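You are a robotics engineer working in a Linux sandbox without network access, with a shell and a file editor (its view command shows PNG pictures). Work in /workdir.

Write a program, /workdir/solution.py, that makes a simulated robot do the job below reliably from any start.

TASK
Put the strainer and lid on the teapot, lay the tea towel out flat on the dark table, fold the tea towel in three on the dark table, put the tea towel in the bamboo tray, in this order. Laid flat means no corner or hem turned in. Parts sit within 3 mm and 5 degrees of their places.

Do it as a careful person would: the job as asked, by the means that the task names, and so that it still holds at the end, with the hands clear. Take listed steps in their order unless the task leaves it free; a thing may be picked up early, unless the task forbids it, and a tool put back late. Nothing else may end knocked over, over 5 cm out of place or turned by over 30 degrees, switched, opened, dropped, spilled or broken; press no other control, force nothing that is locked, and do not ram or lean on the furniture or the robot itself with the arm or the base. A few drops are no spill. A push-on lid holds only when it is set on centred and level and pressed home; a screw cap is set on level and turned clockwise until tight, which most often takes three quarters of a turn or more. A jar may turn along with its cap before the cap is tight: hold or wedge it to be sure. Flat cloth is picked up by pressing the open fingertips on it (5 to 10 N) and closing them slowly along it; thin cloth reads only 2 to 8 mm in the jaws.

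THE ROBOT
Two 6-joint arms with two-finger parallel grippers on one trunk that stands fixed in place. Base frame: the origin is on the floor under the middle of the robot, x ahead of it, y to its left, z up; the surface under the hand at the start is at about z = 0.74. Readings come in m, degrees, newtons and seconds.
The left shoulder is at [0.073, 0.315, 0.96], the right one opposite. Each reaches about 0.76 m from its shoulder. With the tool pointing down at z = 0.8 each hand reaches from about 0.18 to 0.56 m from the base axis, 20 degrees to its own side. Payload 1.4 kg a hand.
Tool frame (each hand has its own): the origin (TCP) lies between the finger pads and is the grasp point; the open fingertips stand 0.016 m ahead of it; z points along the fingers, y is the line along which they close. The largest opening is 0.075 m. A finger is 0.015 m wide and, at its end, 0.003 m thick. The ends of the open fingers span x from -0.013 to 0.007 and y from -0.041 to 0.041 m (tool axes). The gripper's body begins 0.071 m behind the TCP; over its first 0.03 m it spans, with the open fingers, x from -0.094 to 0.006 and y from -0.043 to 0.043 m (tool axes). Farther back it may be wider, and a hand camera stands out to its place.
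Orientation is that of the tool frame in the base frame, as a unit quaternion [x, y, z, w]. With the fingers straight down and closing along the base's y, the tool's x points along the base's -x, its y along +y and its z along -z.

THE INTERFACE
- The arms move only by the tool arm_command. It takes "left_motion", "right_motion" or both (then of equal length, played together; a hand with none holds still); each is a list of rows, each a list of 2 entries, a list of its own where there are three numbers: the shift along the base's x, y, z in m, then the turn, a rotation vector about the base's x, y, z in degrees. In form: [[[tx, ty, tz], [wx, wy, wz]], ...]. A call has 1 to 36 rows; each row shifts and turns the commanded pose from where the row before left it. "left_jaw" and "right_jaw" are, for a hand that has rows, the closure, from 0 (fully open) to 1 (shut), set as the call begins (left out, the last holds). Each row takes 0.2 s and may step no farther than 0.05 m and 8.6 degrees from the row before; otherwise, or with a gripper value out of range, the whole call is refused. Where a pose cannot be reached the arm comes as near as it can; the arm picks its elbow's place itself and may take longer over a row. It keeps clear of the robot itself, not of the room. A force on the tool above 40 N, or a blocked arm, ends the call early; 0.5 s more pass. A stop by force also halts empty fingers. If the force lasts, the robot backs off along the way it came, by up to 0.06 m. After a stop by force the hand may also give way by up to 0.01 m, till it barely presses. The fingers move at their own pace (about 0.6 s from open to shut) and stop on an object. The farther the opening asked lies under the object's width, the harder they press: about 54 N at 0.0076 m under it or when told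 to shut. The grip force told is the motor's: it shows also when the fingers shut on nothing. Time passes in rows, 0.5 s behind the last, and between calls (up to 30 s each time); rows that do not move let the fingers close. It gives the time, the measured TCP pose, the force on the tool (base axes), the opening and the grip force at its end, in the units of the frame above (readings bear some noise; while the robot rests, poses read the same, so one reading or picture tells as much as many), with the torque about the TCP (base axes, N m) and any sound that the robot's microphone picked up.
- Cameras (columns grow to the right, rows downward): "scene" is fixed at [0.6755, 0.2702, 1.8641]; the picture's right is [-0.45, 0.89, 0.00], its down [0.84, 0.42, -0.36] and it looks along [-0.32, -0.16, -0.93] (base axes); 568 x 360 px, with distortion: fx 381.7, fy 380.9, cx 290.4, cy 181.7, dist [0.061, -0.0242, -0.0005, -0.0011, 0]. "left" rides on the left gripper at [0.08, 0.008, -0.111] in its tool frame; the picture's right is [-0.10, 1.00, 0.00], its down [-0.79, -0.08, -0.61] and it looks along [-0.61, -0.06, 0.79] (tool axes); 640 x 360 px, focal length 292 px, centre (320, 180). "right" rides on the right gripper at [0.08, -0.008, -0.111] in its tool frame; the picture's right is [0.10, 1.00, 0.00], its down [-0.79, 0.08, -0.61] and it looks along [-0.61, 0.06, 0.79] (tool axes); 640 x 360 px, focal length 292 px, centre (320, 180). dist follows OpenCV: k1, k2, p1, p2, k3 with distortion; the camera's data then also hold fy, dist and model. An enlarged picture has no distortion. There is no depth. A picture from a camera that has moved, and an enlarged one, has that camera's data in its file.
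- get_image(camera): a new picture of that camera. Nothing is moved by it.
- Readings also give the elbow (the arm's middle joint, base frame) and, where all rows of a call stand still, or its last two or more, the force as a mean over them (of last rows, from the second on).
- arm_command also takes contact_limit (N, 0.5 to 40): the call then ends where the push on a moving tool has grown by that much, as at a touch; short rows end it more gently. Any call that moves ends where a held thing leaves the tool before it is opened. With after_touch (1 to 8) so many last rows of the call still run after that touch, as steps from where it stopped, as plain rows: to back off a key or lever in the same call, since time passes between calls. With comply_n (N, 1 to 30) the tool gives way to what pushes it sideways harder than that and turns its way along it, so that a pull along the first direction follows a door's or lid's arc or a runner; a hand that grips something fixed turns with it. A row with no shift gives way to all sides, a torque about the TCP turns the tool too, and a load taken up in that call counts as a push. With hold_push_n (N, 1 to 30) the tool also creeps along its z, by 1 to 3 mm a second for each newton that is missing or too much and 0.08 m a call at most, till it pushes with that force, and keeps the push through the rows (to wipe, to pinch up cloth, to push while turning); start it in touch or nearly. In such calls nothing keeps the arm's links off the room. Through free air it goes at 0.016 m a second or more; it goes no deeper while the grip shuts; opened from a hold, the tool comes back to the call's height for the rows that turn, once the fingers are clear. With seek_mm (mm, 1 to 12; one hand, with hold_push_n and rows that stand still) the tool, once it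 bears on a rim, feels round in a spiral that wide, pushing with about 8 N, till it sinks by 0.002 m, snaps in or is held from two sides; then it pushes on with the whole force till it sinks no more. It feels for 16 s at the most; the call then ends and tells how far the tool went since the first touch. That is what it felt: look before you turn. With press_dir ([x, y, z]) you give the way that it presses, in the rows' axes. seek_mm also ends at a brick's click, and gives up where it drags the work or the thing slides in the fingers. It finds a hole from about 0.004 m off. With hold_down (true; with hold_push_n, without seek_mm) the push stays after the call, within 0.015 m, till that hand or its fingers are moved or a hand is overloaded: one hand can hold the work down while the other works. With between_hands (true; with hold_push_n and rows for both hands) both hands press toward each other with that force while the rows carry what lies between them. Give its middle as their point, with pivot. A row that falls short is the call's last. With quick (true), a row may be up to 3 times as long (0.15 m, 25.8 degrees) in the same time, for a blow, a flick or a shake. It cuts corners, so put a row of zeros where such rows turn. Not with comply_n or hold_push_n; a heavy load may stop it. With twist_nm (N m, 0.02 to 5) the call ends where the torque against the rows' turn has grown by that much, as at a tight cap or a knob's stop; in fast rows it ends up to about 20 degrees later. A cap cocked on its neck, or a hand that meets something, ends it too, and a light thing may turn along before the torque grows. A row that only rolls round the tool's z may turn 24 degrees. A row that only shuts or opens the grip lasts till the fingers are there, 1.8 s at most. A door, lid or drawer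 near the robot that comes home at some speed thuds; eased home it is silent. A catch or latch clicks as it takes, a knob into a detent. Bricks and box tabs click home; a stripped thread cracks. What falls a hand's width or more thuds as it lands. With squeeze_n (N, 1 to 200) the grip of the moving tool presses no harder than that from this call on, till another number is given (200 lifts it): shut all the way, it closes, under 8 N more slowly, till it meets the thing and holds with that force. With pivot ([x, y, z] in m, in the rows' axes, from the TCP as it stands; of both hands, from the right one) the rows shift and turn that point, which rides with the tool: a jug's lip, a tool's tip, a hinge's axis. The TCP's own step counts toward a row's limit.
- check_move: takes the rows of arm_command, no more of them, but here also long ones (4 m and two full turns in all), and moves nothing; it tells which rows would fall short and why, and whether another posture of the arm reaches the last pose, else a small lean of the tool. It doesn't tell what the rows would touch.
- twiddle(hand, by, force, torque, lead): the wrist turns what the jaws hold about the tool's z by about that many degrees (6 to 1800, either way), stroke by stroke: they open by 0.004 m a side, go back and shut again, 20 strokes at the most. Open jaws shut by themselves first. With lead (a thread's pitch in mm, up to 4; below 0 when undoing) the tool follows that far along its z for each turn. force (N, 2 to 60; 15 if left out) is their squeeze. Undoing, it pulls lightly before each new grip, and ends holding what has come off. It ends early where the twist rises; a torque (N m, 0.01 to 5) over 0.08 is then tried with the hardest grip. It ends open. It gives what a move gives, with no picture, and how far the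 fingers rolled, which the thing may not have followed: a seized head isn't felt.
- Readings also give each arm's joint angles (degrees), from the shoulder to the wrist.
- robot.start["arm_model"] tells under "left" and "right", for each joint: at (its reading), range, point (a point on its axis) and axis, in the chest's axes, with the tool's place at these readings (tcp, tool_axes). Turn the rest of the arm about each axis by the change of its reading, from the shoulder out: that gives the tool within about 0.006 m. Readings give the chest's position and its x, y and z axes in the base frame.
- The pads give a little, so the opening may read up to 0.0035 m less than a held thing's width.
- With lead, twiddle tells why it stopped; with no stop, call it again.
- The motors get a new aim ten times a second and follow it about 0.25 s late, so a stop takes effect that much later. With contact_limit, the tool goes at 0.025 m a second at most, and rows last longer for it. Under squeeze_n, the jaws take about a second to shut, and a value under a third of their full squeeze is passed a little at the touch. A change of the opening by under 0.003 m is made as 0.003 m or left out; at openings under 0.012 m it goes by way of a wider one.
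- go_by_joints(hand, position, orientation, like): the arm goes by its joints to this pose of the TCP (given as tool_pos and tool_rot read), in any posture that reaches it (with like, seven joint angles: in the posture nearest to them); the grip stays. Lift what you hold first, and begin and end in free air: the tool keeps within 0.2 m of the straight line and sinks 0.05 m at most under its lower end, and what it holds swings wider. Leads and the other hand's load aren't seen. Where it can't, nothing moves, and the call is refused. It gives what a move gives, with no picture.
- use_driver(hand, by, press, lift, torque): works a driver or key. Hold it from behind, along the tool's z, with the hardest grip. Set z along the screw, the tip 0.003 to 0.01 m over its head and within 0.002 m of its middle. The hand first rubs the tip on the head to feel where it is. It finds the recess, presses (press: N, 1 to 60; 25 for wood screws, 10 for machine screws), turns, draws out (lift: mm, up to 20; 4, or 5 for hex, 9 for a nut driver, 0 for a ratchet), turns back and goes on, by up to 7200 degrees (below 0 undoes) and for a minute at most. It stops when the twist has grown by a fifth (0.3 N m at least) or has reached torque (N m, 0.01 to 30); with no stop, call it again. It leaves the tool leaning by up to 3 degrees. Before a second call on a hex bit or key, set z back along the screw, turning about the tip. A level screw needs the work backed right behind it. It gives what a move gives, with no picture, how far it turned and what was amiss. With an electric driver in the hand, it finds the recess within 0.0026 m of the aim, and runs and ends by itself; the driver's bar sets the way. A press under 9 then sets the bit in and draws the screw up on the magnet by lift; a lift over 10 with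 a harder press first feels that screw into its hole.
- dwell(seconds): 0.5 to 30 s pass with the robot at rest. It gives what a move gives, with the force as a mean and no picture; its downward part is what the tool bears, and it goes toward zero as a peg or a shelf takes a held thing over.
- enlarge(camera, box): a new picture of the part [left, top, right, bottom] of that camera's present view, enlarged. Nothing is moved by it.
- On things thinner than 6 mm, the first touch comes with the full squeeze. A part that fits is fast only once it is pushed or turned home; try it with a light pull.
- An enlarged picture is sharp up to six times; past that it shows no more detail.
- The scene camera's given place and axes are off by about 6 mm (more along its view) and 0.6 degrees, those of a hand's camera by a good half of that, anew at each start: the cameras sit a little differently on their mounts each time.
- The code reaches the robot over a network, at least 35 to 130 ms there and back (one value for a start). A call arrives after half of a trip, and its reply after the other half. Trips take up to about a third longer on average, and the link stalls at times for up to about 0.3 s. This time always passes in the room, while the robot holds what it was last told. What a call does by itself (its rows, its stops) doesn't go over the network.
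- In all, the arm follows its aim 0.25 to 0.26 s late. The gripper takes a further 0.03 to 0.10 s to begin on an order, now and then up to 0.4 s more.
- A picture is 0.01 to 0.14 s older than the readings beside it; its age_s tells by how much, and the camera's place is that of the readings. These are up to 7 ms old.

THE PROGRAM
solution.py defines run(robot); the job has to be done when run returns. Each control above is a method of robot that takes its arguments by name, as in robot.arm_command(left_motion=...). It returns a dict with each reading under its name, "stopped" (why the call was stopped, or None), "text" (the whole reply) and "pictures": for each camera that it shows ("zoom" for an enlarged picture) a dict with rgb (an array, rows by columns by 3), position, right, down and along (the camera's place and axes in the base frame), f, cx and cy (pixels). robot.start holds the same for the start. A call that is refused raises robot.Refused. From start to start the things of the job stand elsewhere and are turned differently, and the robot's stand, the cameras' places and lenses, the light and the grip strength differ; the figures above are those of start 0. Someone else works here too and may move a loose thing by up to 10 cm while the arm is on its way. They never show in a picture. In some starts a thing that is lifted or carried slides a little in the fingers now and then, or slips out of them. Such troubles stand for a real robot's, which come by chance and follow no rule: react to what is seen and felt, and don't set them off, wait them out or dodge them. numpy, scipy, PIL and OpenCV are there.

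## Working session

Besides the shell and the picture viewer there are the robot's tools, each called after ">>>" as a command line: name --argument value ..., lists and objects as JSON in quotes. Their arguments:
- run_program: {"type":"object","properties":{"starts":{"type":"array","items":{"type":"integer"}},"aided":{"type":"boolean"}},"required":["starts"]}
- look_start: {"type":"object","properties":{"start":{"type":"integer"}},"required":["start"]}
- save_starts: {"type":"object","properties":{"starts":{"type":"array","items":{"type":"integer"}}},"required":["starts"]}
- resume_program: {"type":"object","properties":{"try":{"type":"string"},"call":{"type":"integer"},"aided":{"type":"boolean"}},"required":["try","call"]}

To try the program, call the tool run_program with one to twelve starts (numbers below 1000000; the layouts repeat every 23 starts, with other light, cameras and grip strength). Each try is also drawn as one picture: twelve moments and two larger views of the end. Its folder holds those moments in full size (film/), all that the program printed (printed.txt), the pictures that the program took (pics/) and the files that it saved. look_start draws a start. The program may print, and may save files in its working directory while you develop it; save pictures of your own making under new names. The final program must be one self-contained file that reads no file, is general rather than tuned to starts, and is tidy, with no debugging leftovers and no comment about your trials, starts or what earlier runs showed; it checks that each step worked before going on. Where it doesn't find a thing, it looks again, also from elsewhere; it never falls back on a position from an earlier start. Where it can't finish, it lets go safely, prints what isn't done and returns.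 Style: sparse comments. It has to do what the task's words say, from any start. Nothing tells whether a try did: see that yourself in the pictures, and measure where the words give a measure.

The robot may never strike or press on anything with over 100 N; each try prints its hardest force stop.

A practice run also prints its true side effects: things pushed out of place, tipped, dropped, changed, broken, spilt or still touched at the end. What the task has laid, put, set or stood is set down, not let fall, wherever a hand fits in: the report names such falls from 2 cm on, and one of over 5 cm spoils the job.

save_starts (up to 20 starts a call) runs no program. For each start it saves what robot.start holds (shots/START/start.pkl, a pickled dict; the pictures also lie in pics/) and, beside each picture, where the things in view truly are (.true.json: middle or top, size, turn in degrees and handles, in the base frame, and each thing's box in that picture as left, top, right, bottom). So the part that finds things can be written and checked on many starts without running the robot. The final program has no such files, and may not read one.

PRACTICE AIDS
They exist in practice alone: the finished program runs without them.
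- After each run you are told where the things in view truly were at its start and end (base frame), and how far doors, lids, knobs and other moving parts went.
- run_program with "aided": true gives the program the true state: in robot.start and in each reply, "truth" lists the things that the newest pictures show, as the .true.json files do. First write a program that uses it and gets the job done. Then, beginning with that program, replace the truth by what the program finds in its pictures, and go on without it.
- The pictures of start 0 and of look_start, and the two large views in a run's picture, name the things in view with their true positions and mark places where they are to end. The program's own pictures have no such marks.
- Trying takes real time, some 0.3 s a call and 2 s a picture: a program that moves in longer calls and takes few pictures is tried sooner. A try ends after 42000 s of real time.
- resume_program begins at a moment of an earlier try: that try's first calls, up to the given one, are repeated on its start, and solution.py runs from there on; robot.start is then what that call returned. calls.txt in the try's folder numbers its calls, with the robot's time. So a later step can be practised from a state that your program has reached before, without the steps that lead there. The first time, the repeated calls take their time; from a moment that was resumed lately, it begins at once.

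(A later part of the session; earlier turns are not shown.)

```bash
cd /workdir && cat src/c_rig.py src/d_room.py
```

```text
class Rig:
    """The robot, with hand poses and hand pictures in the scene camera's frame."""

    FINGERTIPS = np.array([[0.0055, -0.0404, TIP], [0.0055, 0.0404, TIP]])

    def __init__(self, robot):
        self.robot = robot
        self.state, self.latest = None, {}
        self.take_in(robot.start)
        chest = np.array(robot.start["chest position"])
        self.arms = {h: Arm(robot.start["arm_model"][h], chest) for h in HANDS}
        self.drift = {h: Drift(self.arms[h]) for h in HANDS}
        self.mount = {h: np.zeros(3) for h in HANDS}
        self.first = {name: (View(pic), self.latest.get(name)) for name, pic in robot.start["pictures"].items()}
        self.ground = Ground()
        self.aim = {h: self.reading(h) for h in HANDS}

    def take_in(self, reply):
        self.state = reply
        for h in HANDS:
            self.latest[h] = np.array(reply[h + "_tool_pos"]), Rotation.from_quat(reply[h + "_tool_rot"]).as_matrix()

    def call(self, name, **args):
        reply = getattr(self.robot, name)(**args)
        if "left_tool_pos" in reply:
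            self.take_in(reply)
        return reply

    def reading(self, hand):
        return self.latest[hand]

    def pose(self, hand):
        pos, rot = self.reading(hand)
        error = self.drift[hand].predict(pos, rot)[0]
        return pos + error[3:] / 1000, turn(error[:3]) @ rot

    def pos(self, hand):
        return self.pose(hand)[0]

    def tip(self, hand):
        pos, rot = self.pose(hand)
        return pos + TIP * rot[:, 2]

    def rot(self, hand):
        return self.pose(hand)[1]

    def as_read(self, hand, pos, rot):
        error = self.drift[hand].predict(pos, rot)[0]
        return pos - error[3:] / 1000, turn(-error[:3]) @ rot

    def force(self, hand):
        return np.array(self.state.get(hand + "_mean force") or self.state[hand + "_wrist_force"])

    def width(self, hand):
        return self.state[hand + "_gripper_width"]

    def picture(self, camera, box=None):
        if box is None:
            view = View(self.call("get_image", camera=camera)["pictures"][camera])
        else:
            view = View(self.call("enlarge", camera=camera, box=[int(round(b)) for b in box])["pictures"]["zoom"])
        if camera in HANDS:
            first, (pos, rot) = self.first[camera]
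            change = view.rot @ first.rot.T
            self.latest[camera] = view.pos + change @ (pos - first.pos), change @ rot
            view.pos = view.pos + change @ rot @ self.mount[camera]
        return view

    def placed(self, hand, view):
        pos, rot = self.reading(hand)
        return view.moved(self.drift[hand].predict(pos, rot)[0], pos)

    def look(self, camera, box=None):
        view = self.picture(camera, box)
        return self.placed(camera, view) if camera in HANDS else view

    def close_up(self, camera, points):
        """An enlarged picture that just holds the given points."""
        whole, then = self.first[camera]
        if camera in HANDS:
            pos, rot = self.pose(camera)
            points = then[0] + ((points - pos) @ rot - self.mount[camera]) @ then[1].T
        px = whole.pixel(points).reshape(-1, 2)
        size = np.array(whole.rgb.shape[1::-1])
        half = size / 2 * np.clip((np.ptp(px, axis=0) / size).max(), 1 / 6, 1)
        middle = np.clip((px.min(0) + px.max(0)) / 2, half, size - half)
        return self.look(camera, np.r_[middle - half, middle + half])

    def learn(self, hand, view, pos, rot):
        mean, spread = self.drift[hand].predict(pos, rot)
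        found = self.ground.locate(view, pos, mean, spread * 2)
        if found:
            self.drift[hand].add(pos, rot, *found[:2])
        return found

    def sight(self, hand):
        """A hand picture that also refines where the hand is."""
        view = self.picture(hand)
        self.learn(hand, view, *self.reading(hand))
        return self.placed(hand, view)

    def fit_mount(self, hand, shots):
        tips = fingertips([view for view, _, _ in shots])
        if tips is None:
            return False
        view, pos, rot = shots[0]

        def residual(shift):
            return np.r_[(view.pixel(pos + (self.FINGERTIPS - shift / 1000) @ rot.T) - tips).ravel(), shift / 4]

        fit = optimize.least_squares(residual, np.zeros(3))
        if abs(fit.fun).max() > 3:
            return False
        self.mount[hand] = self.mount[hand] + fit.x / 1000
        for view, _, rot in shots:
            view.pos = view.pos + rot @ fit.x / 1000
        return True

    def settle(self, hands=HANDS):
        """For hands at rest in free air: the next move starts from where they have got to."""
        self.aim.update({h: self.reading(h) for h in hands})

    def send(self, rows, jaws=None, **options):
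        """Plays rows of any number; returns why they were stopped, if they were."""
        count = len(next(iter(rows.values())))
        for first in range(0, count, 36):
            args = {h + "_motion": [[np.round(t, 5).tolist(), np.round(w, 3).tolist()]
                                    for t, w in r[first:first + 36]] for h, r in rows.items()}
            args.update({h + "_jaw": float(j) for h, j in (jaws or {}).items()})
            reply = self.call("arm_command", **args, **options)
            stopped = reply["stopped"] or ("fell short" if "out of reach" in reply["text"] else None)
            if stopped:
                self.settle(rows)
                return stopped
            for h, r in rows.items():
                for t, w in r[first:first + 36]:
                    self.aim[h] = self.aim[h][0] + t, turn(w) @ self.aim[h][1]
        return None

    def move(self, paths, step=0.048, swing=8.4, ease=1, jaws=None, **options):
        """Takes each hand through its poses (position, rotation), the hands in step, gaining and losing speed over ease rows."""
        keys = {h: [self.aim[h]] + [self.as_read(h, *pose) for pose in path] for h, path in paths.items()}
        places = {h: np.array([pos for pos, _ in k]) for h, k in keys.items()}
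        turns = {h: Rotation.from_matrix([rot for _, rot in k]) for h, k in keys.items()}
        legs = np.max([np.maximum(norm(np.diff(places[h], axis=0)) / step,
                                  np.degrees((turns[h][1:] * turns[h][:-1].inv()).magnitude()) / swing) for h in keys], 0)
        clock = np.r_[0, np.cumsum(legs + 1e-6)]
        pace = np.cumsum(np.convolve(np.ones(int(np.ceil(clock[-1]))), np.ones(ease)))
        ticks = np.r_[0, pace / pace[-1] * clock[-1]]
        rows = {}
        for h in keys:
            spots = np.stack([np.interp(ticks, clock, c) for c in places[h].T], 1)
            rots = Slerp(clock, turns[h])(ticks)
            rows[h] = list(zip(np.diff(spots, axis=0), (rots[1:] * rots[:-1].inv()).as_rotvec(degrees=True)))
        return self.send(rows, jaws, **options)

    def shift(self, shifts, step=0.02, **options):
        n = max(1, int(np.ceil(max(norm(by) for by in shifts.values()) / step)))
        return self.send({h: [(np.array(by) / n, np.zeros(3))] * n for h, by in shifts.items()}, **options)

    def jaws(self, closure, rows=1, **options):
        return self.send({h: [(np.zeros(3), np.zeros(3))] * rows for h in closure}, closure, **options)

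    def polar(self, hand, angle, radius, z, lean=0.0):
        """A pose by its bearing (outward is positive) and distance from the arm's foot."""
        yaw = angle if hand == "left" else -angle
        return at(self.arms[hand].base + radius * heading(yaw), z), tool(yaw, lean)

    def rise(self):
        """Takes both hands aside, above anything on the table."""
        self.move({h: [self.polar(h, 65, 0.26, 0.99)] for h in HANDS})

    def calibrate(self):
        """Finds each hand camera's place from its fingertips, and each hand's from the table's grain."""
        for x in (0.35, 0.6):
            for y in (-0.35, 0.0, 0.35):
                self.ground.add(self.close_up("scene", Grid([x - 0.14, y - 0.18], [x + 0.28, y + 0.36], 0.02).points()[:15, :19]))
        shots = {h: [] for h in HANDS}
        for angle, radius, z in ((10, 0.3, 0.97), (-10, 0.36, 0.93), (-25, 0.42, 0.9)):
            self.move({h: [self.polar(h, angle, radius, z)] for h in HANDS}, jaws=dict.fromkeys(HANDS, 0))
            for h in HANDS:
                shots[h].append((self.picture(h), *self.reading(h)))
        for h in HANDS:
            self.fit_mount(h, shots[h])
            for shot in shots[h]:
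                self.learn(h, *shot)


class Room:
    """What stands on the table, as the scene camera shows it."""

    RIM = TABLE + 0.022
    POT_TOP = TABLE + 0.076

    def __init__(self):
        self.near = self.far = self.ends = None
        self.tray = self.pot = None
        self.pot_axis = np.array([1.0, 0.0])
        self.loose, self.parts, self.pot_top = {"strainer", "lid"}, {}, self.POT_TOP
        self.cloth = np.zeros((0, 2))

    def survey(self, view, wrong=()):
        """Finds the table, the tray and the tea things, but not at places known to be wrong; returns their names."""
        grid = Grid([0.0, -1.0], [1.1, 1.0], 0.002)
        colours = Colours(view.rgb)

        def flat(image, z):
            return view.sample(image.astype(np.float32), grid.points(z))

        def parts(mask, z, least):
            return blobs(flat(mask, z) > 0.5, least / grid.cell ** 2)

        core = (flat(colours.wood, TABLE) > 0.99) & (abs(grid.points()[..., :2] - [0.53, 0]) < [0.2, 0.45]).all(-1)
        warm, leafy = (np.median(flat(image, TABLE)[core]) for image in (colours.warm, colours.leafy))
        for top in parts(morph(colours.wood & (colours.leafy < leafy + 0.035) | colours.bamboo, cv2.MORPH_OPEN, 2), TABLE, 0.15)[:1]:
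            xs, ys = (grid.low[k] + grid.cell * np.nonzero(count > share * count.max())[0]
                      for k, count, share in ((0, top.sum(1), 0.55), (1, top.sum(0), 0.4)))
            self.near, self.far, self.ends = xs[0], max(xs[-1], xs[0] + 0.5), ys[[0, -1]]
        if self.near is None:
            return []
        seen = {}
        for tray in parts(morph(colours.bamboo, cv2.MORPH_CLOSE, 2), self.RIM - 0.006, 0.07)[:1]:
            middle, size, angle = cv2.minAreaRect(grid.place(np.argwhere(tray)).astype(np.float32))
            axis = heading(angle if size[0] > size[1] else angle + 90)
            seen["tray"], self.tray = middle, (np.array(middle), axis * np.sign(axis[0]), np.array([max(size), min(size)]) / 2)
        green = morph(colours.leafy > leafy + 0.11, cv2.MORPH_CLOSE, 1) & (colours.warm < warm - 0.12) & (colours.light > 3.2)
        for name, z, radii in (("pot", 0.045, (0.042, 0.065)), ("lid", 0.015, (0.02, 0.036))):
            for blob in parts(green, TABLE + z, 0.001):
                blob = ndimage.binary_fill_holes(morph(blob, cv2.MORPH_CLOSE, 4))
                depth = cv2.distanceTransform(blob.astype(np.uint8), cv2.DIST_L2, 5) * grid.cell
                if name == "lid" and "pot" in seen:
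                    depth = depth * (norm(grid.points()[..., :2] - self.pot) > 0.07)
                middle = grid.place(np.argwhere(depth >= 0.85 * depth.max()).mean(0))
                if radii[0] < depth.max() < radii[1] and self.on_table(middle) > -0.01 and name not in seen:
                    seen[name] = middle
                    if name == "pot":
                        spread = grid.place(np.argwhere(blob)) - middle
                        self.pot, self.pot_axis = middle, np.linalg.eigh(spread.T @ spread)[1][:, 1]
        grey = flat((colours.warm < warm - 0.15) & ~morph(green, cv2.MORPH_OPEN, 1), TABLE + 0.06)
        cloth = flat(morph(colours.blue, cv2.MORPH_OPEN, 1), TABLE + 0.06)
        self.cloth = grid.place(np.argwhere(flat(morph(colours.blue, cv2.MORPH_OPEN, 1), TABLE + 0.01) > 0.5))
        light = flat(np.log(view.rgb.mean(2) + 1), TABLE + 0.06)
        r = norm(np.indices((45, 45)).T - 22) * grid.cell

        def mean(image, low, high):
            ring = np.float32((r > low) & (r < high))
            return cv2.filter2D(image, -1, ring / ring.sum())

        flange = np.clip(mean(light, 0.023, 0.028) - mean(light, 0.014, 0.02), 0, 0.3) / 0.3
        score = mean(grey, 0.014, 0.028) * (0.5 + 0.5 * flange) - 0.4 * mean(grey, 0.033, 0.044) - 3 * mean(cloth, 0, 0.028)
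        score[self.on_table(grid.points()) < -0.01] = 0
        for place in wrong:
            score[norm(grid.points()[..., :2] - place[:2]) < 0.015] -= 0.3
        if score.max() > 0.45:
            seen["strainer"] = grid.place(np.unravel_index(score.argmax(), score.shape))
        self.parts = {name: at(seen[name], TABLE + top) for name, top in (("strainer", 0.06), ("lid", 0.035))
                      if name in seen and name in self.loose}
        return list(seen)

    def lift(self, name):
        self.loose.discard(name)
        self.parts.pop(name, None)

    def on_table(self, p):
        """Level distance inward from the table's nearest edge."""
        return np.min([p[..., 0] - self.near, self.far - p[..., 0], p[..., 1] - self.ends[0], self.ends[1] - p[..., 1]], 0)

    def off_tray(self, p):
        """Level distance from the tray's rim, below zero inside it."""
        middle, axis, half = self.tray
        d = abs((p[..., :2] - middle) @ np.array([axis, left_of(axis)]).T) - half
        return norm(np.maximum(d, 0)) + np.minimum(d.max(-1), 0)

    def solids(self):
        """Upright cylinders (middle, radius, top) round the tea things."""
        pot = [(self.pot, 0.053, self.POT_TOP + 0.005), (self.pot, 0.032, self.pot_top)]
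        pot += [(self.pot + s * self.pot_axis * 0.072, 0.025, self.POT_TOP) for s in (1, -1)]
        return pot + [(p[:2], 0.033, p[2]) for p in self.parts.values()]

    def off_things(self, p):
        return np.min([norm(p[..., :2] - middle) - radius for middle, radius, _ in self.solids()], 0)

    def free(self, p):
        """Level distance from anything on the table, and from its edge."""
        return min(self.on_table(p), self.off_things(p), self.off_tray(p), norm(self.cloth - p[:2]).min(initial=1) - 0.015)

    def clearance(self, p):
        """Distance of points from the table, the wall behind it, the robot's stand and the things."""
        x, y, z = np.moveaxis(p, -1, 0)
        columns = [(norm(p[..., :2] - middle) - radius, top) for middle, radius, top in self.solids()]
        columns += [(abs(self.off_tray(p) + 0.003) - 0.003, self.RIM), (np.maximum(x - 0.13, abs(y) - 0.4), 0.92)]
        gaps = [np.hypot(np.maximum(d, 0), np.maximum(z - top, 0)) + np.minimum(np.maximum(d, z - top), 0)
                for d, top in columns]
        return np.min(gaps + [z - TABLE, self.far - x], 0)


class Planner:
    """Chooses how a hand is turned along a path of its fingertips."""

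    BODY = np.array([[x, y, -0.082, 0.012] for x in (-0.085, -0.044, -0.003) for y in (-0.04, 0.04)]
                    + [[-0.02, y, -0.035, 0.012] for y in (-0.025, 0.025)]
                    + [[0.085, 0, -0.115, 0.025], [0.035, 0, -0.13, 0.015]]
                    + [[-0.044, 0, z, 0.04] for z in (-0.125, -0.175)])
    TRANSIT = 0.93

    def __init__(self, rig, room):
        self.rig, self.room = rig, room
        self.angles = np.array([(yaw, lean) for yaw in range(-180, 180, 5) for lean in (-36, -24, -12, 0, 10, 20, 30, 38)])
        self.level = np.array([tool(yaw, lean) for yaw, lean in self.angles])
        tilts = [turn(tilt * at(heading(side - 90), 0)) for tilt in range(10, 130, 10)
                 for side in (0, 12, -12, 25, -25, 50, -50, 90, -90, 135, -135, 180) if tilt < 100 or abs(side) < 30]
        spins = [turn([0, 0, s * spin]) for spin in (0, 15, 30, 45, 65, 90, 120, 150) for s in (1, -1)][1:]
        self.changes = np.array([tilt @ spin for tilt in [np.eye(3)] + tilts for spin in spins])

    def strain(self, hand, tip, rots, other=None):
        """Joint angles, and a cost that is over one where limits, things or the other hand are in the way."""
        arm = self.rig.arms[hand]
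        pos = tip - TIP * rots[..., 2]
        error = self.rig.drift[hand].predict(tip, tool(bearing(tip[:2] - arm.base), 20))[0]
        q, margin = arm.margin(pos - error[3:] / 1000, turn(-error[:3]) @ rots)
        body = pos[..., None, :] + self.BODY[:, :3] @ np.swapaxes(rots, -1, -2)
        gap = (self.room.clearance(body) - self.BODY[:, 3]).min(-1)
        cost = over(-margin, -9, 7) + over(-gap, -0.018, 0.012)
        if other is not None:
            side = (body - (tip + other) / 2) @ unit((tip - other) * [1, 1, 0]) - self.BODY[:, 3]
            apart = self.off_arm(OTHER[hand], other, body) - self.BODY[:, 3]
            cost = cost + over(-side.min(-1), -0.02, 0.012) + over(-side[..., -1], -0.08, 0.012) + over(-apart.min(-1), -0.11, 0.015)
        return q, cost

    def off_arm(self, hand, tip, p):
        """Level distance of points from an arm that reaches to a tip."""
        base = self.rig.arms[hand].base
        line, p = tip[..., :2] - base, p[..., :2] - base
        return norm(p - np.clip(dot(p, line) / dot(line, line), 0, 1)[..., None] * line)

    def grips(self, spots, slack=30.0):
        """Turns for pinches at (place, closing direction), clear of things and of each other; and their cost."""
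        rots, total = {}, 0
        for hand, (spot, closing) in spots.items():
            other = at(spots[OTHER[hand]][0], TABLE) if len(spots) == 2 else None
            askew = abs(wrap(2 * (self.angles[:, 0] + 90 - bearing(closing)))) / 2
            (q, low), (_, high) = (self.strain(hand, at(spot, z), self.level, other) for z in (TABLE, TABLE + 0.06))
            fingers = at(spot, 0) + self.level @ [0, 1, 0] * np.linspace(-0.022, 0.022, 5)[:, None, None]
            rim = over(-abs(self.room.off_tray(fingers) + 0.003).min(0), -0.021, 0.003)
            cost = (askew / slack) ** 2 + (self.angles[:, 1] / 45) ** 2 + (q[:, 5] / 200) ** 2 + 2 * (low + high) + rim
            rots[hand], total = self.level[cost.argmin()], total + cost.min()
        return rots, total

    def route(self, hand, tips, wishes, others, end=None):
        """Poses through the tips that work the wrist little and keep near the wished turns."""
        best, joints, back = np.zeros(1), self.rig.arms[hand].solve(*self.rig.reading(hand))[0][None], []
        for k, (tip, wish, other) in enumerate(zip(tips, wishes, others)):
            outward = turn([0, 0, bearing(tip[:2] - self.rig.arms[hand].base)])
            rots = end[None] if end is not None and k == len(tips) - 1 else outward @ self.changes @ outward.T @ wish
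            q, cost = self.strain(hand, tip, rots, other)
            cost = 4 * cost + 0.5 * (3 - np.einsum("nij,ij->n", rots, wish))
            keep = np.argsort(cost)[:500]
            total = best[:, None] + (((joints[:, None] - q[keep]) / 45) ** 2).sum(-1) + cost[keep]
            best, joints = total.min(0), q[keep]
            back.append((rots[keep], total.argmin(0)))
        path, k = [], best.argmin()
        for tip, (rots, previous) in zip(tips[::-1], back[::-1]):
            path.append((tip - TIP * rots[k][:, 2], rots[k]))
            k = previous[k]
        return path[::-1]

    def paths(self, tips, ends, exact=False):
        """Poses that take the fingertips through their points while the hands turn toward the given ends."""
        tips = {h: np.r_[[self.rig.tip(h)], points] for h, points in tips.items()}
        legs = np.max([norm(np.diff(points, axis=0)) for points in tips.values()], 0)
        knots = np.concatenate([k + np.arange(1, n + 1) / n for k, n in enumerate(np.ceil(legs / 0.09 + 1e-6))])
        share = np.interp(knots, range(len(legs) + 1), np.r_[0, np.cumsum(legs + 1e-6)])
        tips = {h: np.stack([np.interp(knots, range(len(points)), c) for c in points.T], 1) for h, points in tips.items()}
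        paths = {}
        for h, points in tips.items():
            start = self.rig.rot(h)
            change = turn_of(ends[h] @ start.T)
            wishes = [turn(change * s) @ start for s in share / share[-1]]
            paths[h] = self.route(h, points, wishes, tips.get(OTHER[h], [None] * len(points)), ends[h] if exact else None)
        return paths

    def follow(self, tips, ends, exact=False, **options):
        return self.rig.move(self.paths(tips, ends, exact), **options)

    def travel(self, goals, **options):
        """Brings hands over the things on the table to poses given as (fingertips, turn); False if one doesn't get there."""
        tips = {}
        for h, (tip, _) in goals.items():
            here = self.rig.tip(h)
            far = norm(tip[:2] - here[:2]) > 0.03
            tips[h] = [at(p, max(p[2], self.TRANSIT)) if far else p for p in (here, tip)] + [tip]
        self.follow(tips, {h: rot for h, (_, rot) in goals.items()}, exact=True, **options)
        self.rig.settle(goals)
        return all(norm(self.rig.tip(h) - tip) < 0.035 for h, (tip, _) in goals.items())

    def park(self, hands=HANDS, way=0):
        """Takes hands out of the scene camera's way, to one of several places."""
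        goals = {h: self.rig.polar(h, *((60, 0.27), (72, 0.36), (10, 0.22))[way % 3], 0.97) for h in hands}
        goals = {h: goal for h, goal in goals.items() if norm(goal[0] - self.rig.tip(h)) > 0.04}
        if goals:
            self.travel(goals)
```

```bash
cd /workdir && cat src/e_shape.py src/f_towel.py
```

```text
Corner = collections.namedtuple("Corner", "tip inward trust flat")


class Shape:
    """The towel as seen from above: its outline, and the corners that stick out."""

    PERIOD, STRIPE = 0.0424, 0.0175

    def __init__(self, view, grid):
        self.grid = grid
        points = grid.points(TABLE + 0.003)
        colours = Colours(view.rgb, 0.6)
        blue = view.sample(morph(colours.blue, cv2.MORPH_OPEN, 1).astype(np.float32), points) > 0.5
        near = cv2.distanceTransform((~blue).astype(np.uint8), cv2.DIST_L2, 5) * grid.cell < 0.017
        pale = view.sample(white_or_blue(colours).astype(np.float32), points) > 0.5
        parts = blobs(morph(morph(near & pale, cv2.MORPH_OPEN, 1), cv2.MORPH_CLOSE, 2))
        self.mask = ndimage.binary_fill_holes(parts[0]) if parts else np.zeros(grid.shape, bool)
        self.area = self.mask.sum() * grid.cell ** 2
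        if not parts:
            return
        warm = view.sample(colours.warm, points)
        white, dark = np.percentile(warm[self.mask], [88, 6])
        self.dye = np.clip((white - warm) / (white - dark), 0, 1).astype(np.float32)
        contour = cv2.findContours(self.mask.astype(np.uint8), cv2.RETR_EXTERNAL, cv2.CHAIN_APPROX_NONE)[0][0]
        self.outline = grid.place(contour[:, 0, ::-1])
        self.hull = self.outline[cv2.convexHull(self.outline.astype(np.float32), returnPoints=False)[:, 0]]
        self.cells = grid.place(np.argwhere(self.mask))
        self.middle = self.cells.mean(0)

    def about(self, point, radius):
        return self.cells[norm(self.cells - point) < radius]

    def weave(self, t):
        return np.clip(0.5 + (self.STRIPE / 2 - abs(t % self.PERIOD - self.PERIOD / 2)) / 0.004, 0, 1) / 2

    def likeness(self, tip, inward):
        """How well a free corner of the woven pattern fits near a tip (0 to 1), with its place and bisector."""
        ab = Grid([-0.0051, -0.0051], [0.035, 0.035], 0.0026).points()[..., :2].reshape(-1, 2) + 0.0012
        inside = ab.min(1) > 0
        dye = self.weave(ab).sum(1)
        weight = np.exp(-norm(ab) / 0.02)
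        cover = blur(self.mask, 0.7)

        def misfit(v):
            hems = heading(v[..., 2:4]) * v[..., 4:6, None]
            p = v[..., None, :2] / 1000 + ab @ hems
            seen = self.grid.read(cover, p)
            wrong = np.where(inside, seen * (2 * (self.grid.read(self.dye, p) - dye)) ** 2 + (1 - seen) ** 2, seen ** 2)
            warp = ((v[..., 3] - v[..., 2] - 90) / 130) ** 2 + 0.5 * ((v[..., 4:6] - 1) ** 2).sum(-1)
            return np.minimum(wrong, 1) @ weight / weight.sum() + warp

        best = np.r_[tip * 1000, bearing(inward) - 45, bearing(inward) + 45, 1, 1]
        spread = np.array([3, 3, 18, 18, 0.08, 0.08])
        draw = np.random.default_rng(0)
        for _ in range(9):
            trials = best + draw.normal(size=(150, 6)) * spread
            elite = trials[np.argsort(misfit(trials))[:12]]
            best, spread = elite.mean(0), 0.5 * elite.std(0) + 0.45 * spread
        return 1 - float(misfit(best)), best[:2] / 1000, heading(best[2:4].mean())

    def share(self, radius):
        """For each point of the outline, the part of a disc about it that is cloth."""
        kernel = disc(int(radius / self.grid.cell)).astype(np.float32)
        return self.grid.read(cv2.filter2D(self.mask.astype(np.float32), -1, kernel / kernel.sum()), self.outline)

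    def corners(self):
        """Points that stick out, each with the way into the cloth and the chance that it is a true corner."""
        wide, close = self.share(0.016), self.share(0.006)
        found = []
        for k in np.argsort(wide):
            tip = self.outline[k]
            around = norm(self.outline - tip) < 0.008
            if wide[k] > 0.43 or wide[k] > wide[around].min() or any(norm(tip - c.tip) < 0.016 for c in found):
                continue
            inward = unit(self.about(tip, 0.03).mean(0) - tip)
            like, place, bisector = self.likeness(tip, inward)
            like -= 0.6 * max(0, close[around].min() - 0.36)
            white = 1 - np.clip(2 * self.grid.read(self.dye, self.about(tip, 0.008)).mean(), 0, 1)
            narrow = np.clip((0.3 - len(self.about(tip, 0.04)) * self.grid.cell ** 2 / (np.pi * 0.04 ** 2)) / 0.15, 0, 1)
            trust = max(np.clip((like - 0.78) / 0.18, 0, 1), 0.1 + (0.2 + 0.45 * white) * narrow)
            found.append(Corner(place, bisector, trust, True) if like > 0.9 else Corner(tip, inward, trust, False))
        return found

    def hemmed(self, a, b):
        """Whether one straight hem runs between two corners."""
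        gaps = norm(np.linspace(a.tip, b.tip, 20)[:, None] - self.outline[::2]).min(1)
        along = unit(b.tip - a.tip)
        square = all(abs(abs(c.inward @ along) - 0.7) < 0.2 for c in (a, b))
        return a.flat and b.flat and square and gaps.max() < 0.015

    def extreme(self, direction):
        return self.hull[np.argmax(self.hull @ direction)]

    def ends(self, axis):
        """The left and the right corner at the end to which the axis points."""
        return {h: self.extreme(axis + SIDE[h] * left_of(axis) * np.sign(axis[0])) for h in HANDS}

    def box_corners(self):
        axis = self.box()[1]
        ways = [unit(a * axis + b * left_of(axis)) for a in (1, -1) for b in (1, -1)]
        return [Corner(self.extreme(way), -way, 0.6, False) for way in ways]

    def faults(self):
        """For cloth that lies nearly flat, the corners that are turned in; None if it is far from flat."""
        _, _, length, width = self.box()
        if self.area < 0.112 or not (0.395 < length < 0.445 and 0.28 < width < 0.325):
            return None
        good = [c.tip for c in self.corners() if c.flat]
        faults = [c for c in self.box_corners() if not any(norm(c.tip - tip) < 0.01 for tip in good)]
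        return faults if faults or self.area > 0.96 * cv2.contourArea(self.hull.astype(np.float32)) else None

    def box(self):
        """The tightest rectangle round the cloth: middle, long axis, length and width."""
        middle, size, angle = cv2.minAreaRect(self.hull.astype(np.float32))
        axis = heading(angle if size[0] > size[1] else angle + 90)
        return np.array(middle), axis * np.sign(axis[0]), max(size), min(size)


class Towel:
    """Spreads, folds and stows the towel."""

    HOVER = TABLE + 0.12
    LET_GO = 0.045
    THIRD = 0.133
    PINCHES = (0.015, 90), (0.012, 0), (0.027, 90)

    def __init__(self, rig, room, planner):
        self.rig, self.room, self.planner = rig, room, planner
        self.grips, self.missed = {}, []
        self.luck = np.random.default_rng(1)

    def find(self):
        """The towel as it lies, with the hands out of the way; it looks again with them elsewhere."""
        for way in range(3):
            self.planner.park(way=way)
            if shape := self.look():
                return shape
        raise Failure("the tea towel is not to be seen")

    def look(self):
        whole = self.rig.look("scene")
        if not self.grips:
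            self.room.survey(whole)
        grid = Grid([0.05, -0.9], [0.95, 0.9], 0.004)
        blue = whole.sample(Colours(whole.rgb, 0.6).blue.astype(np.float32), grid.points()) > 0.5
        parts = blobs(morph(morph(blue, cv2.MORPH_CLOSE, 5), cv2.MORPH_OPEN, 2), 200)
        if not parts:
            return None
        cells = grid.place(np.argwhere(morph(parts[0], cv2.MORPH_DILATE, 10)))
        view = self.rig.close_up("scene", np.c_[cells, np.full(len(cells), TABLE)])
        shape = Shape(view, Grid(cells.min(0), cells.max(0), 0.001))
        return shape if shape.area > 0.005 else None

    def ways(self, corner):
        """Ways to pinch a corner, each a place and the line along which the fingers close."""
        return [(corner.tip + inset * corner.inward, heading(bearing(corner.inward) + angle)) for inset, angle in self.PINCHES]

    def pinch(self, ways, closure=0.5, slack=30.0, least=0.0008, press=6):
        """Pinches the cloth up with each hand named, trying its ways in turn; lets go if one hand has no luck."""
        rig, spots = self.rig, {}

        def pose(h, z):
            floor = TABLE + 0.006 * (self.room.off_tray(spots[h][0]) < 0)
            return at(spots[h][0], floor + z) - TIP * rots[h][:, 2], rots[h]

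        def pressed(h):
            pos, rot = pose(h, -0.006)
            return pos - rig.arms[h].give(pos, rot, press * UP), rot

        for k, tries in enumerate(zip(*ways.values())):
            hands = [h for h in ways if h not in self.grips]
            spots.update({h: way for h, way in zip(ways, tries) if h in hands})
            rots, jaws = self.planner.grips(spots, slack)[0], dict.fromkeys(hands, closure)
            if k:
                rig.move({h: [(rig.pos(h) + 0.015 * UP, rig.rot(h))] for h in hands}, step=0.04)
            elif self.planner.travel({h: (at(spots[h][0], self.HOVER), rots[h]) for h in hands}, jaws=jaws):
                for h in hands:
                    rig.sight(h)
            else:
                break
            rig.move({h: [pose(h, 0.022)] for h in hands}, step=0.04, jaws=jaws)
            rig.settle(hands)
            rig.move({h: [pose(h, 0), pressed(h)] for h in hands}, step=0.012)
            self.shot(hands, k, 'open')
            rig.jaws(dict.fromkeys(hands, 1), rows=2)
            self.shot(hands, k, 'shut')
            self.grips.update({h: rots[h] for h in hands if rig.width(h) >= least})
            if len(self.grips) == len(ways):
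                self.missed = []
                return True
        self.missed += [spots[h][0] for h in ways if h not in self.grips]
        self.grips = rots
        self.release()
        return False

    def holds(self):
        return all(self.rig.width(h) > 0.0005 for h in self.grips)

    def release(self):
        hands, self.grips = list(self.grips), {}
        self.rig.jaws(dict.fromkeys(hands, 0.3))
        self.rig.settle(hands)
        self.rig.shift({h: 0.05 * UP for h in hands}, step=0.025)

    def carry(self, tips, ends, **options):
        """Takes the held cloth along a path, going on after a stop unless it has slipped."""
        for _ in range(3):
            stopped = self.planner.follow(tips, ends, **options)
            if not self.holds():
                break
            gaps = np.max([norm(np.array(points) - self.rig.tip(h)) for h, points in tips.items()], 0)
            if not stopped or gaps[-1] < 0.02:
                return
            tips = {h: points[min(gaps.argmin() + 1, len(points) - 1):] for h, points in tips.items()}
        raise Mishap

    def put_down(self):
        """Lowers whatever is still held and lets go."""
        rig = self.rig
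        for h in [h for h in self.grips if rig.width(h) <= 0.0005]:
            del self.grips[h]
            rig.jaws({h: 0.3})
        if self.grips:
            spots = self.plot(list(self.grips), 0.2 * (len(self.grips) - 1), 0.2, 0.2, 0.1, range(-90, 91, 30))[0]
            idle = [h for h in HANDS if h not in self.grips]
            if idle:
                self.planner.park(idle)
            self.planner.follow({h: [at(p, max(rig.tip(h)[2], TABLE + 0.1)), at(p, TABLE + 0.02)] for h, p in spots.items()}, self.grips)
            self.release()

    def stretch(self):
        """Draws the hands apart until the cloth is taut, eases off, and returns its span."""
        rig = self.rig
        rig.settle()
        while self.holds():
            line = rig.tip("left") - rig.tip("right")
            lag = (rig.aim["left"][0] - rig.aim["right"][0] - rig.reading("left")[0] + rig.reading("right")[0]) @ unit(line)
            if lag > 0.026:
                by = unit(line) * (lag - 0.004) / 2
                rig.shift({"left": -by, "right": by})
                rig.settle()
            if lag > 0.026 or norm(line) > 0.42 or rig.shift({h: SIDE[h] * 0.018 * unit(line) for h in HANDS}):
                return norm(rig.tip("left") - rig.tip("right"))
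        raise Mishap

    def reach(self, hand, spot, most=0.52):
        radius = norm(spot - self.rig.arms[hand].base)
        return (over(radius, most, 0.06) + over(radius, most - 0.2, 0.5) + over(-radius, -0.25, 0.06)
                + over(-spot[..., 0], -0.26, 0.025))

    def access(self, hand, spot):
        """The cost of pinching or letting go at a place."""
        return (self.reach(hand, spot) + over(-self.room.off_things(spot), -0.07, 0.04)
                + over(-abs(self.room.off_tray(spot)), -0.03, 0.025) + over(-self.room.on_table(spot), -0.02, 0.012))

    def plot(self, hands, span, run, width, border, angles, extra=None):
        """Where to lay hanging cloth: the hands' last places and the way in which it trails."""
        room = self.room
        x, y, angle = np.meshgrid(room.near + np.arange(0.025, 0.43, 0.015), np.arange(-0.6, 0.61, 0.015), list(angles))
        middle, trail = np.c_[x.ravel(), y.ravel()], heading(angle.ravel())
        across = left_of(trail) * np.sign(trail[:, :1])
        cost = 0
        for h in hands:
            spot = middle + SIDE[h] * span / 2 * across
            cost = cost + self.access(h, spot) + self.reach(h, spot + trail * run, 0.7)
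        for spot, radius, _ in room.solids():
            a, b = dot(spot - middle, trail), dot(spot - middle, across)
            gap = np.hypot(np.maximum(abs(a - run / 2) - run / 2, 0), np.maximum(abs(b) - width / 2, 0)) - radius
            cost = cost + over(-gap, -0.04, 0.025)
        keep = np.argsort(cost)[:6000]
        middle, trail, across, cost = middle[keep], trail[keep], across[keep], cost[keep]
        cover = [(a, b) for a in np.linspace(0, run, 9) for b in np.linspace(-width / 2, width / 2, 5)]
        cloth = middle[:, None] + np.array(cover) @ np.stack([trail, across], 1)
        cost = cost + over(-room.on_table(cloth).min(1), -border, 0.015)
        k = (cost + (extra(middle, trail, room.off_tray(cloth)) if extra else 0)).argmin()
        return {h: middle[k] + SIDE[h] * span / 2 * across[k] for h in hands}, trail[k]

    def far_reach(self, spots, shift):
        """The cost of holding the towel high up, a shift away from the hands' places."""
        return sum(over(norm(p + shift - self.rig.arms[h].base), 0.73, 0.012) + over((p + shift)[..., 0], self.room.far - 0.06, 0.012)
                   for h, p in spots.items())

    def flat_plot(self, span):
        """The place for laying the towel flat by a short hem."""
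        def extra(middle, trail, tray):
            spots = {h: middle + SIDE[h] * span / 2 * left_of(trail) for h in HANDS}
            return ((1 - trail[:, 0]) / 0.03 + over(-tray.min(1), -0.04, 0.02) + 0.5 * self.far_reach(spots, 0.42 * trail)
                    + sum(over(-p[:, 0], -0.285, 0.025) for p in spots.values()))

        return self.plot(HANDS, span, 0.4, 0.3, 0.04, range(-12, 13, 4), extra)

    def diagonal_plot(self, span):
        """The place for laying the towel, doubled along a diagonal, so that a short hem is easy to take next."""
        def extra(middle, trail, tray):
            onward = []
            for h in HANDS:
                end, peak = (middle - SIDE[h] * a * left_of(trail) + b * trail for a, b in ((span / 2, 0), (span / 2 - 0.15, 0.22)))
                onward.append(self.access(h, end) + self.access(OTHER[h], peak) + over(-self.planner.off_arm(h, end, peak), -0.23, 0.03))
            return np.min(onward, 0) + (tray < 0).mean(1)

        return self.plot(HANDS, span, 0.27, span + 0.03, 0.015, range(140, 221, 10), extra)

    def turned(self, was, now):
        """The hands' turns that keep each pinch as it was made when the cloth's direction changes."""
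        return {h: turn([0, 0, bearing(now[h]) - bearing(was[h])]) @ rot for h, rot in self.grips.items()}

    def sweep(self, spots, trail, way, ends, **options):
        """Carries the cloth through points given by distance along the trail and height."""
        self.carry({h: [at(p + trail * a, TABLE + z) for a, z in way] for h, p in spots.items()}, ends, **options)

    def lay(self, spots, trail, length, drag, ends, floor=0.0):
        """Lowers hanging cloth while drawing it along, and lets go."""
        self.sweep(spots, trail, [(length + drag, length + 0.03 + floor)], ends)
        self.rig.call("dwell", seconds=0.8)
        way = np.array([(length + drag - 0.08, length - 0.03), (drag + 0.07, 0.07), (0.03, 0.04), (0, 0.008)])
        self.sweep(spots, trail, way + [0, floor], ends, step=0.04)
        self.release()

    def lay_flat(self, span, was):
        """Takes the towel, hanging by a short hem, out as far as the arms reach and lays it back toward the robot."""
        spots, trail = self.flat_plot(span)
        ends = self.turned(was, {h: trail - SIDE[h] * left_of(trail) for h in HANDS})
        runs = np.arange(0.39, 0.451, 0.005)
        run = max(runs[self.far_reach(spots, trail * runs[:, None]) < 0.5], default=0.39)
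        self.sweep(spots, trail, [(run, 0.425)], ends, ease=5)
        self.snap('hung')
        way = np.array([(0.85, 0.385), (0.6, 0.3), (0.31, 0.2), (0.11, 0.1), (0, self.LET_GO)]) * [run, 1]
        self.sweep(spots, trail, way, ends, step=0.04, ease=2)
        self.snap('low')
        self.release()

    def trail_out(self, hand, corner):
        """Hangs the towel by one corner and trails it out on the table."""
        def extra(middle, trail, tray):
            return self.access(OTHER[hand], middle + trail * 0.47) + 0.5 * (tray < 0).mean(1)

        spots, trail = self.plot([hand], 0, 0.5, 0.2, 0.05, -SIDE[hand] * np.arange(45, 136, 15), extra)
        ends = self.turned({hand: corner.inward}, {hand: trail})
        start = spots[hand] + trail * 0.5
        self.carry({hand: [at(corner.tip, TABLE + 0.15), at((corner.tip + start) / 2, TABLE + 0.45)]}, ends)
        self.lay(spots, trail, 0.47, 0.03, ends)

    def spread_by(self, corners):
        """Hangs the towel between two corners, feels which they are, and lays it down."""
        was = {h: c.inward for h, c in corners.items()}
        spots, trail = self.flat_plot(min(norm(corners["left"].tip - corners["right"].tip) - 0.05, 0.27))
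        apart = min(norm(corners["left"].tip - corners["right"].tip) - 0.05, 0.38)
        middle = (spots["left"] + spots["right"]) / 2 + 0.1 * trail
        self.carry({h: [at(self.rig.tip(h), TABLE + 0.1), at(middle + [0, SIDE[h] * apart / 2], TABLE + 0.42)] for h in HANDS},
                   self.turned(was, {h: [0.8, -SIDE[h]] for h in HANDS}))
        span = self.stretch()
        if span < 0.33:
            return self.lay_flat(span, was)
        if span < 0.415:
            spots, trail = self.plot(HANDS, span, 0.37, span + 0.03, 0.06, range(-30, 31, 10), lambda *plot: 2 * (plot[2] < 0).mean(1))
            return self.lay(spots, trail, 0.29, 0.08, self.turned(was, {h: trail - SIDE[h] * left_of(trail) for h in HANDS}), 0.025)
        spots, trail = self.diagonal_plot(span)
        self.lay(spots, trail, 0.23, 0.11, self.turned(was, {h: SIDE[h] * left_of(trail) for h in HANDS}))

    def options(self, shape):
        """Corners for one hand or for both, with how much lifting them should open the towel."""
        corners = shape.corners()
        corners = [c._replace(trust=max(c.trust, 0.8)) if any(norm(c.tip - d.tip) > 0.44 for d in corners) else c for c in corners]
        if shape.area > 0.085:
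            corners = [c for c in corners if c.trust > 0.6]
            corners += [c for c in shape.box_corners() if all(norm(c.tip - d.tip) > 0.03 for d in corners)]
        extent = norm(shape.hull - shape.middle).max()
        for h in HANDS:
            edge = shape.outline[self.access(h, shape.outline).argmin()]
            for c in corners + [Corner(edge, unit(shape.about(edge, 0.04).mean(0) - edge), 0, False)]:
                yield (0.2 * c.trust + 0.1 * norm(c.tip - shape.middle) / extent) * np.interp(shape.area, [0.035, 0.06], [1, 0.3]), {h: c}
        crumpled = np.interp(shape.area, [0.048, 0.058], [1, 0])
        for a, b in itertools.permutations(corners, 2):
            apart = norm(a.tip - b.tip)
            if shape.area < 0.027 or apart < 0.19 or a.tip[1] < b.tip[1] - 0.08:
                continue
            behind = (shape.cells - a.tip) @ left_of(unit(a.tip - b.tip))
            astride = np.interp(min((behind > 0.02).sum(), (behind < -0.02).sum()) * shape.grid.cell ** 2, [0.0003, 0.0015], [0, 1])
            if apart < 0.33:
                worth = np.interp(apart, [0.19, 0.24], [0.4, 1]) * (1.6 if shape.hemmed(a, b) else 1 - 0.7 * astride * (1 - crumpled))
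                worth *= np.interp(behind.mean(), [0, 0.06], [1, 0.7])
            elif apart < 0.44:
                worth = 0.1 + 0.65 * max(crumpled, astride * (shape.area < 0.064))
            else:
                worth = 0.2 + 0.5 * max(crumpled, astride)
            yield worth * a.trust * b.trust, {"left": a, "right": b}

    def choose(self, shape):
        def burden(pick):
            return sum(0.15 * self.access(h, self.ways(c)[0][0]) + 0.1 * sum(norm(c.tip - p) < 0.04 for p in self.missed)
                       for h, c in pick.items())

        options = sorted(((worth - burden(pick), pick) for worth, pick in self.options(shape)), key=lambda o: -o[0])[:10]
        return max(options, key=lambda o: o[0] + self.luck.normal(0, 0.015)
                   - 0.06 * self.planner.grips({h: self.ways(c)[0] for h, c in o[1].items()})[1])[1]

    def open_up(self, shape):
        pick = self.choose(shape)
        if self.pinch({h: self.ways(c) for h, c in pick.items()}):
            self.spread_by(pick) if len(pick) == 2 else self.trail_out(*pick.popitem())

    def fold(self, shape):
        """Lifts the near hem and lays the towel back and forth in three layers."""
        axis = shape.box()[1]
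        corners = {h: Corner(tip, unit(axis - SIDE[h] * left_of(axis)), 1, True) for h, tip in shape.ends(-axis).items()}
        if not self.pinch({h: self.ways(c) for h, c in corners.items()}):
            return False
        half = norm(corners["left"].tip - corners["right"].tip) / 2 - 0.014
        middle = (corners["left"].tip + corners["right"].tip) / 2 + 0.011 * axis
        middle = middle + axis * (max(self.room.near, 0.25) + 0.02 - middle[0])
        self.sweep({h: middle + SIDE[h] * half * left_of(axis) for h in HANDS}, axis, [(0.01, 0.06), (0, 0.245)], self.grips, step=0.035)
        shape = self.look()
        if shape is None:
            raise Mishap
        far = shape.ends(axis)
        across = unit(far["left"] - far["right"])
        if abs(norm(far["left"] - far["right"]) - 0.29) > 0.03:
            raise Mishap
        hem = {h: (far["left"] + far["right"]) / 2 + SIDE[h] * half * across for h in HANDS}
        way = [(self.THIRD - 0.01, 0.255), (-0.02, 0.115), (0.02, 0.1), (self.THIRD - 0.04, 0.045), (self.THIRD - 0.011, 0.018)]
        self.sweep(hem, left_of(across), way, self.grips, step=0.03)
        self.release()
        return True

    def lies_ready(self, shape):
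        """Whether flat cloth lies free on the table, with its near hem within reach of both hands."""
        room, axis = self.room, shape.box()[1]
        free = min(room.on_table(shape.hull).min(), room.off_tray(shape.outline).min(), room.off_things(shape.outline).min())
        return free > 0 and axis[0] > 0.9 and all(self.access(h, tip + 0.012 * axis) < 2.5 for h, tip in shape.ends(-axis).items())

    def folded(self, shape):
        _, _, length, width = shape.box()
        return 0.255 < length < 0.33 and 0.11 < width < 0.175 and 0.031 < shape.area < 0.05

    def stowed(self, shape):
        return self.folded(shape) and self.room.off_tray(shape.hull).max() < 0.002

    def stow(self, shape, variant=0):
        """Hangs the folded towel by all layers of one end and lays it along the tray."""
        middle, axis, length, _ = shape.box()
        axis = axis * np.sign(axis[1])
        end = middle - axis * length / 2
        spot = end + 0.026 * axis
        if not self.pinch({"right": ([(spot, left_of(axis)), (spot, axis)] * 3)[variant:variant + 4]}, 0, 12, 0.0068, 9):
            return False
        self.snap('pinched')
        centre, trail, _ = self.room.tray
        spots = {"right": centre - 0.125 * trail}
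        ends = self.turned({"right": axis}, {"right": trail})
        self.carry({"right": [at(spot + 0.01 * axis, TABLE + 0.1), at(spot + 0.05 * axis, TABLE + 0.32)]}, self.grips, step=0.035)
        self.snap('hung')
        self.lay(spots, trail, 0.28, 0.06, ends, floor=0.006)
        return True

    def finish(self, seconds):
        """Does whichever step the towel's state calls for, until it lies folded in the tray."""
        stage = "laid out flat"
        while self.rig.state["t"] < seconds:
            shape = self.find()
            try:
                if stage != "laid out flat" and self.stowed(shape):
                    return
                if stage != "laid out flat" and self.folded(shape):
                    stage = "put in the tray"
                    self.stow(shape, self.variant)
                    continue
                stage, faults = "laid out flat", shape.faults()
                if faults == [] and self.lies_ready(shape):
                    stage = "folded"
                    self.fold(shape)
                else:
                    self.open_up(shape)
            except Mishap:
                self.put_down()
        raise Failure(f"the tea towel is not {stage}")
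```

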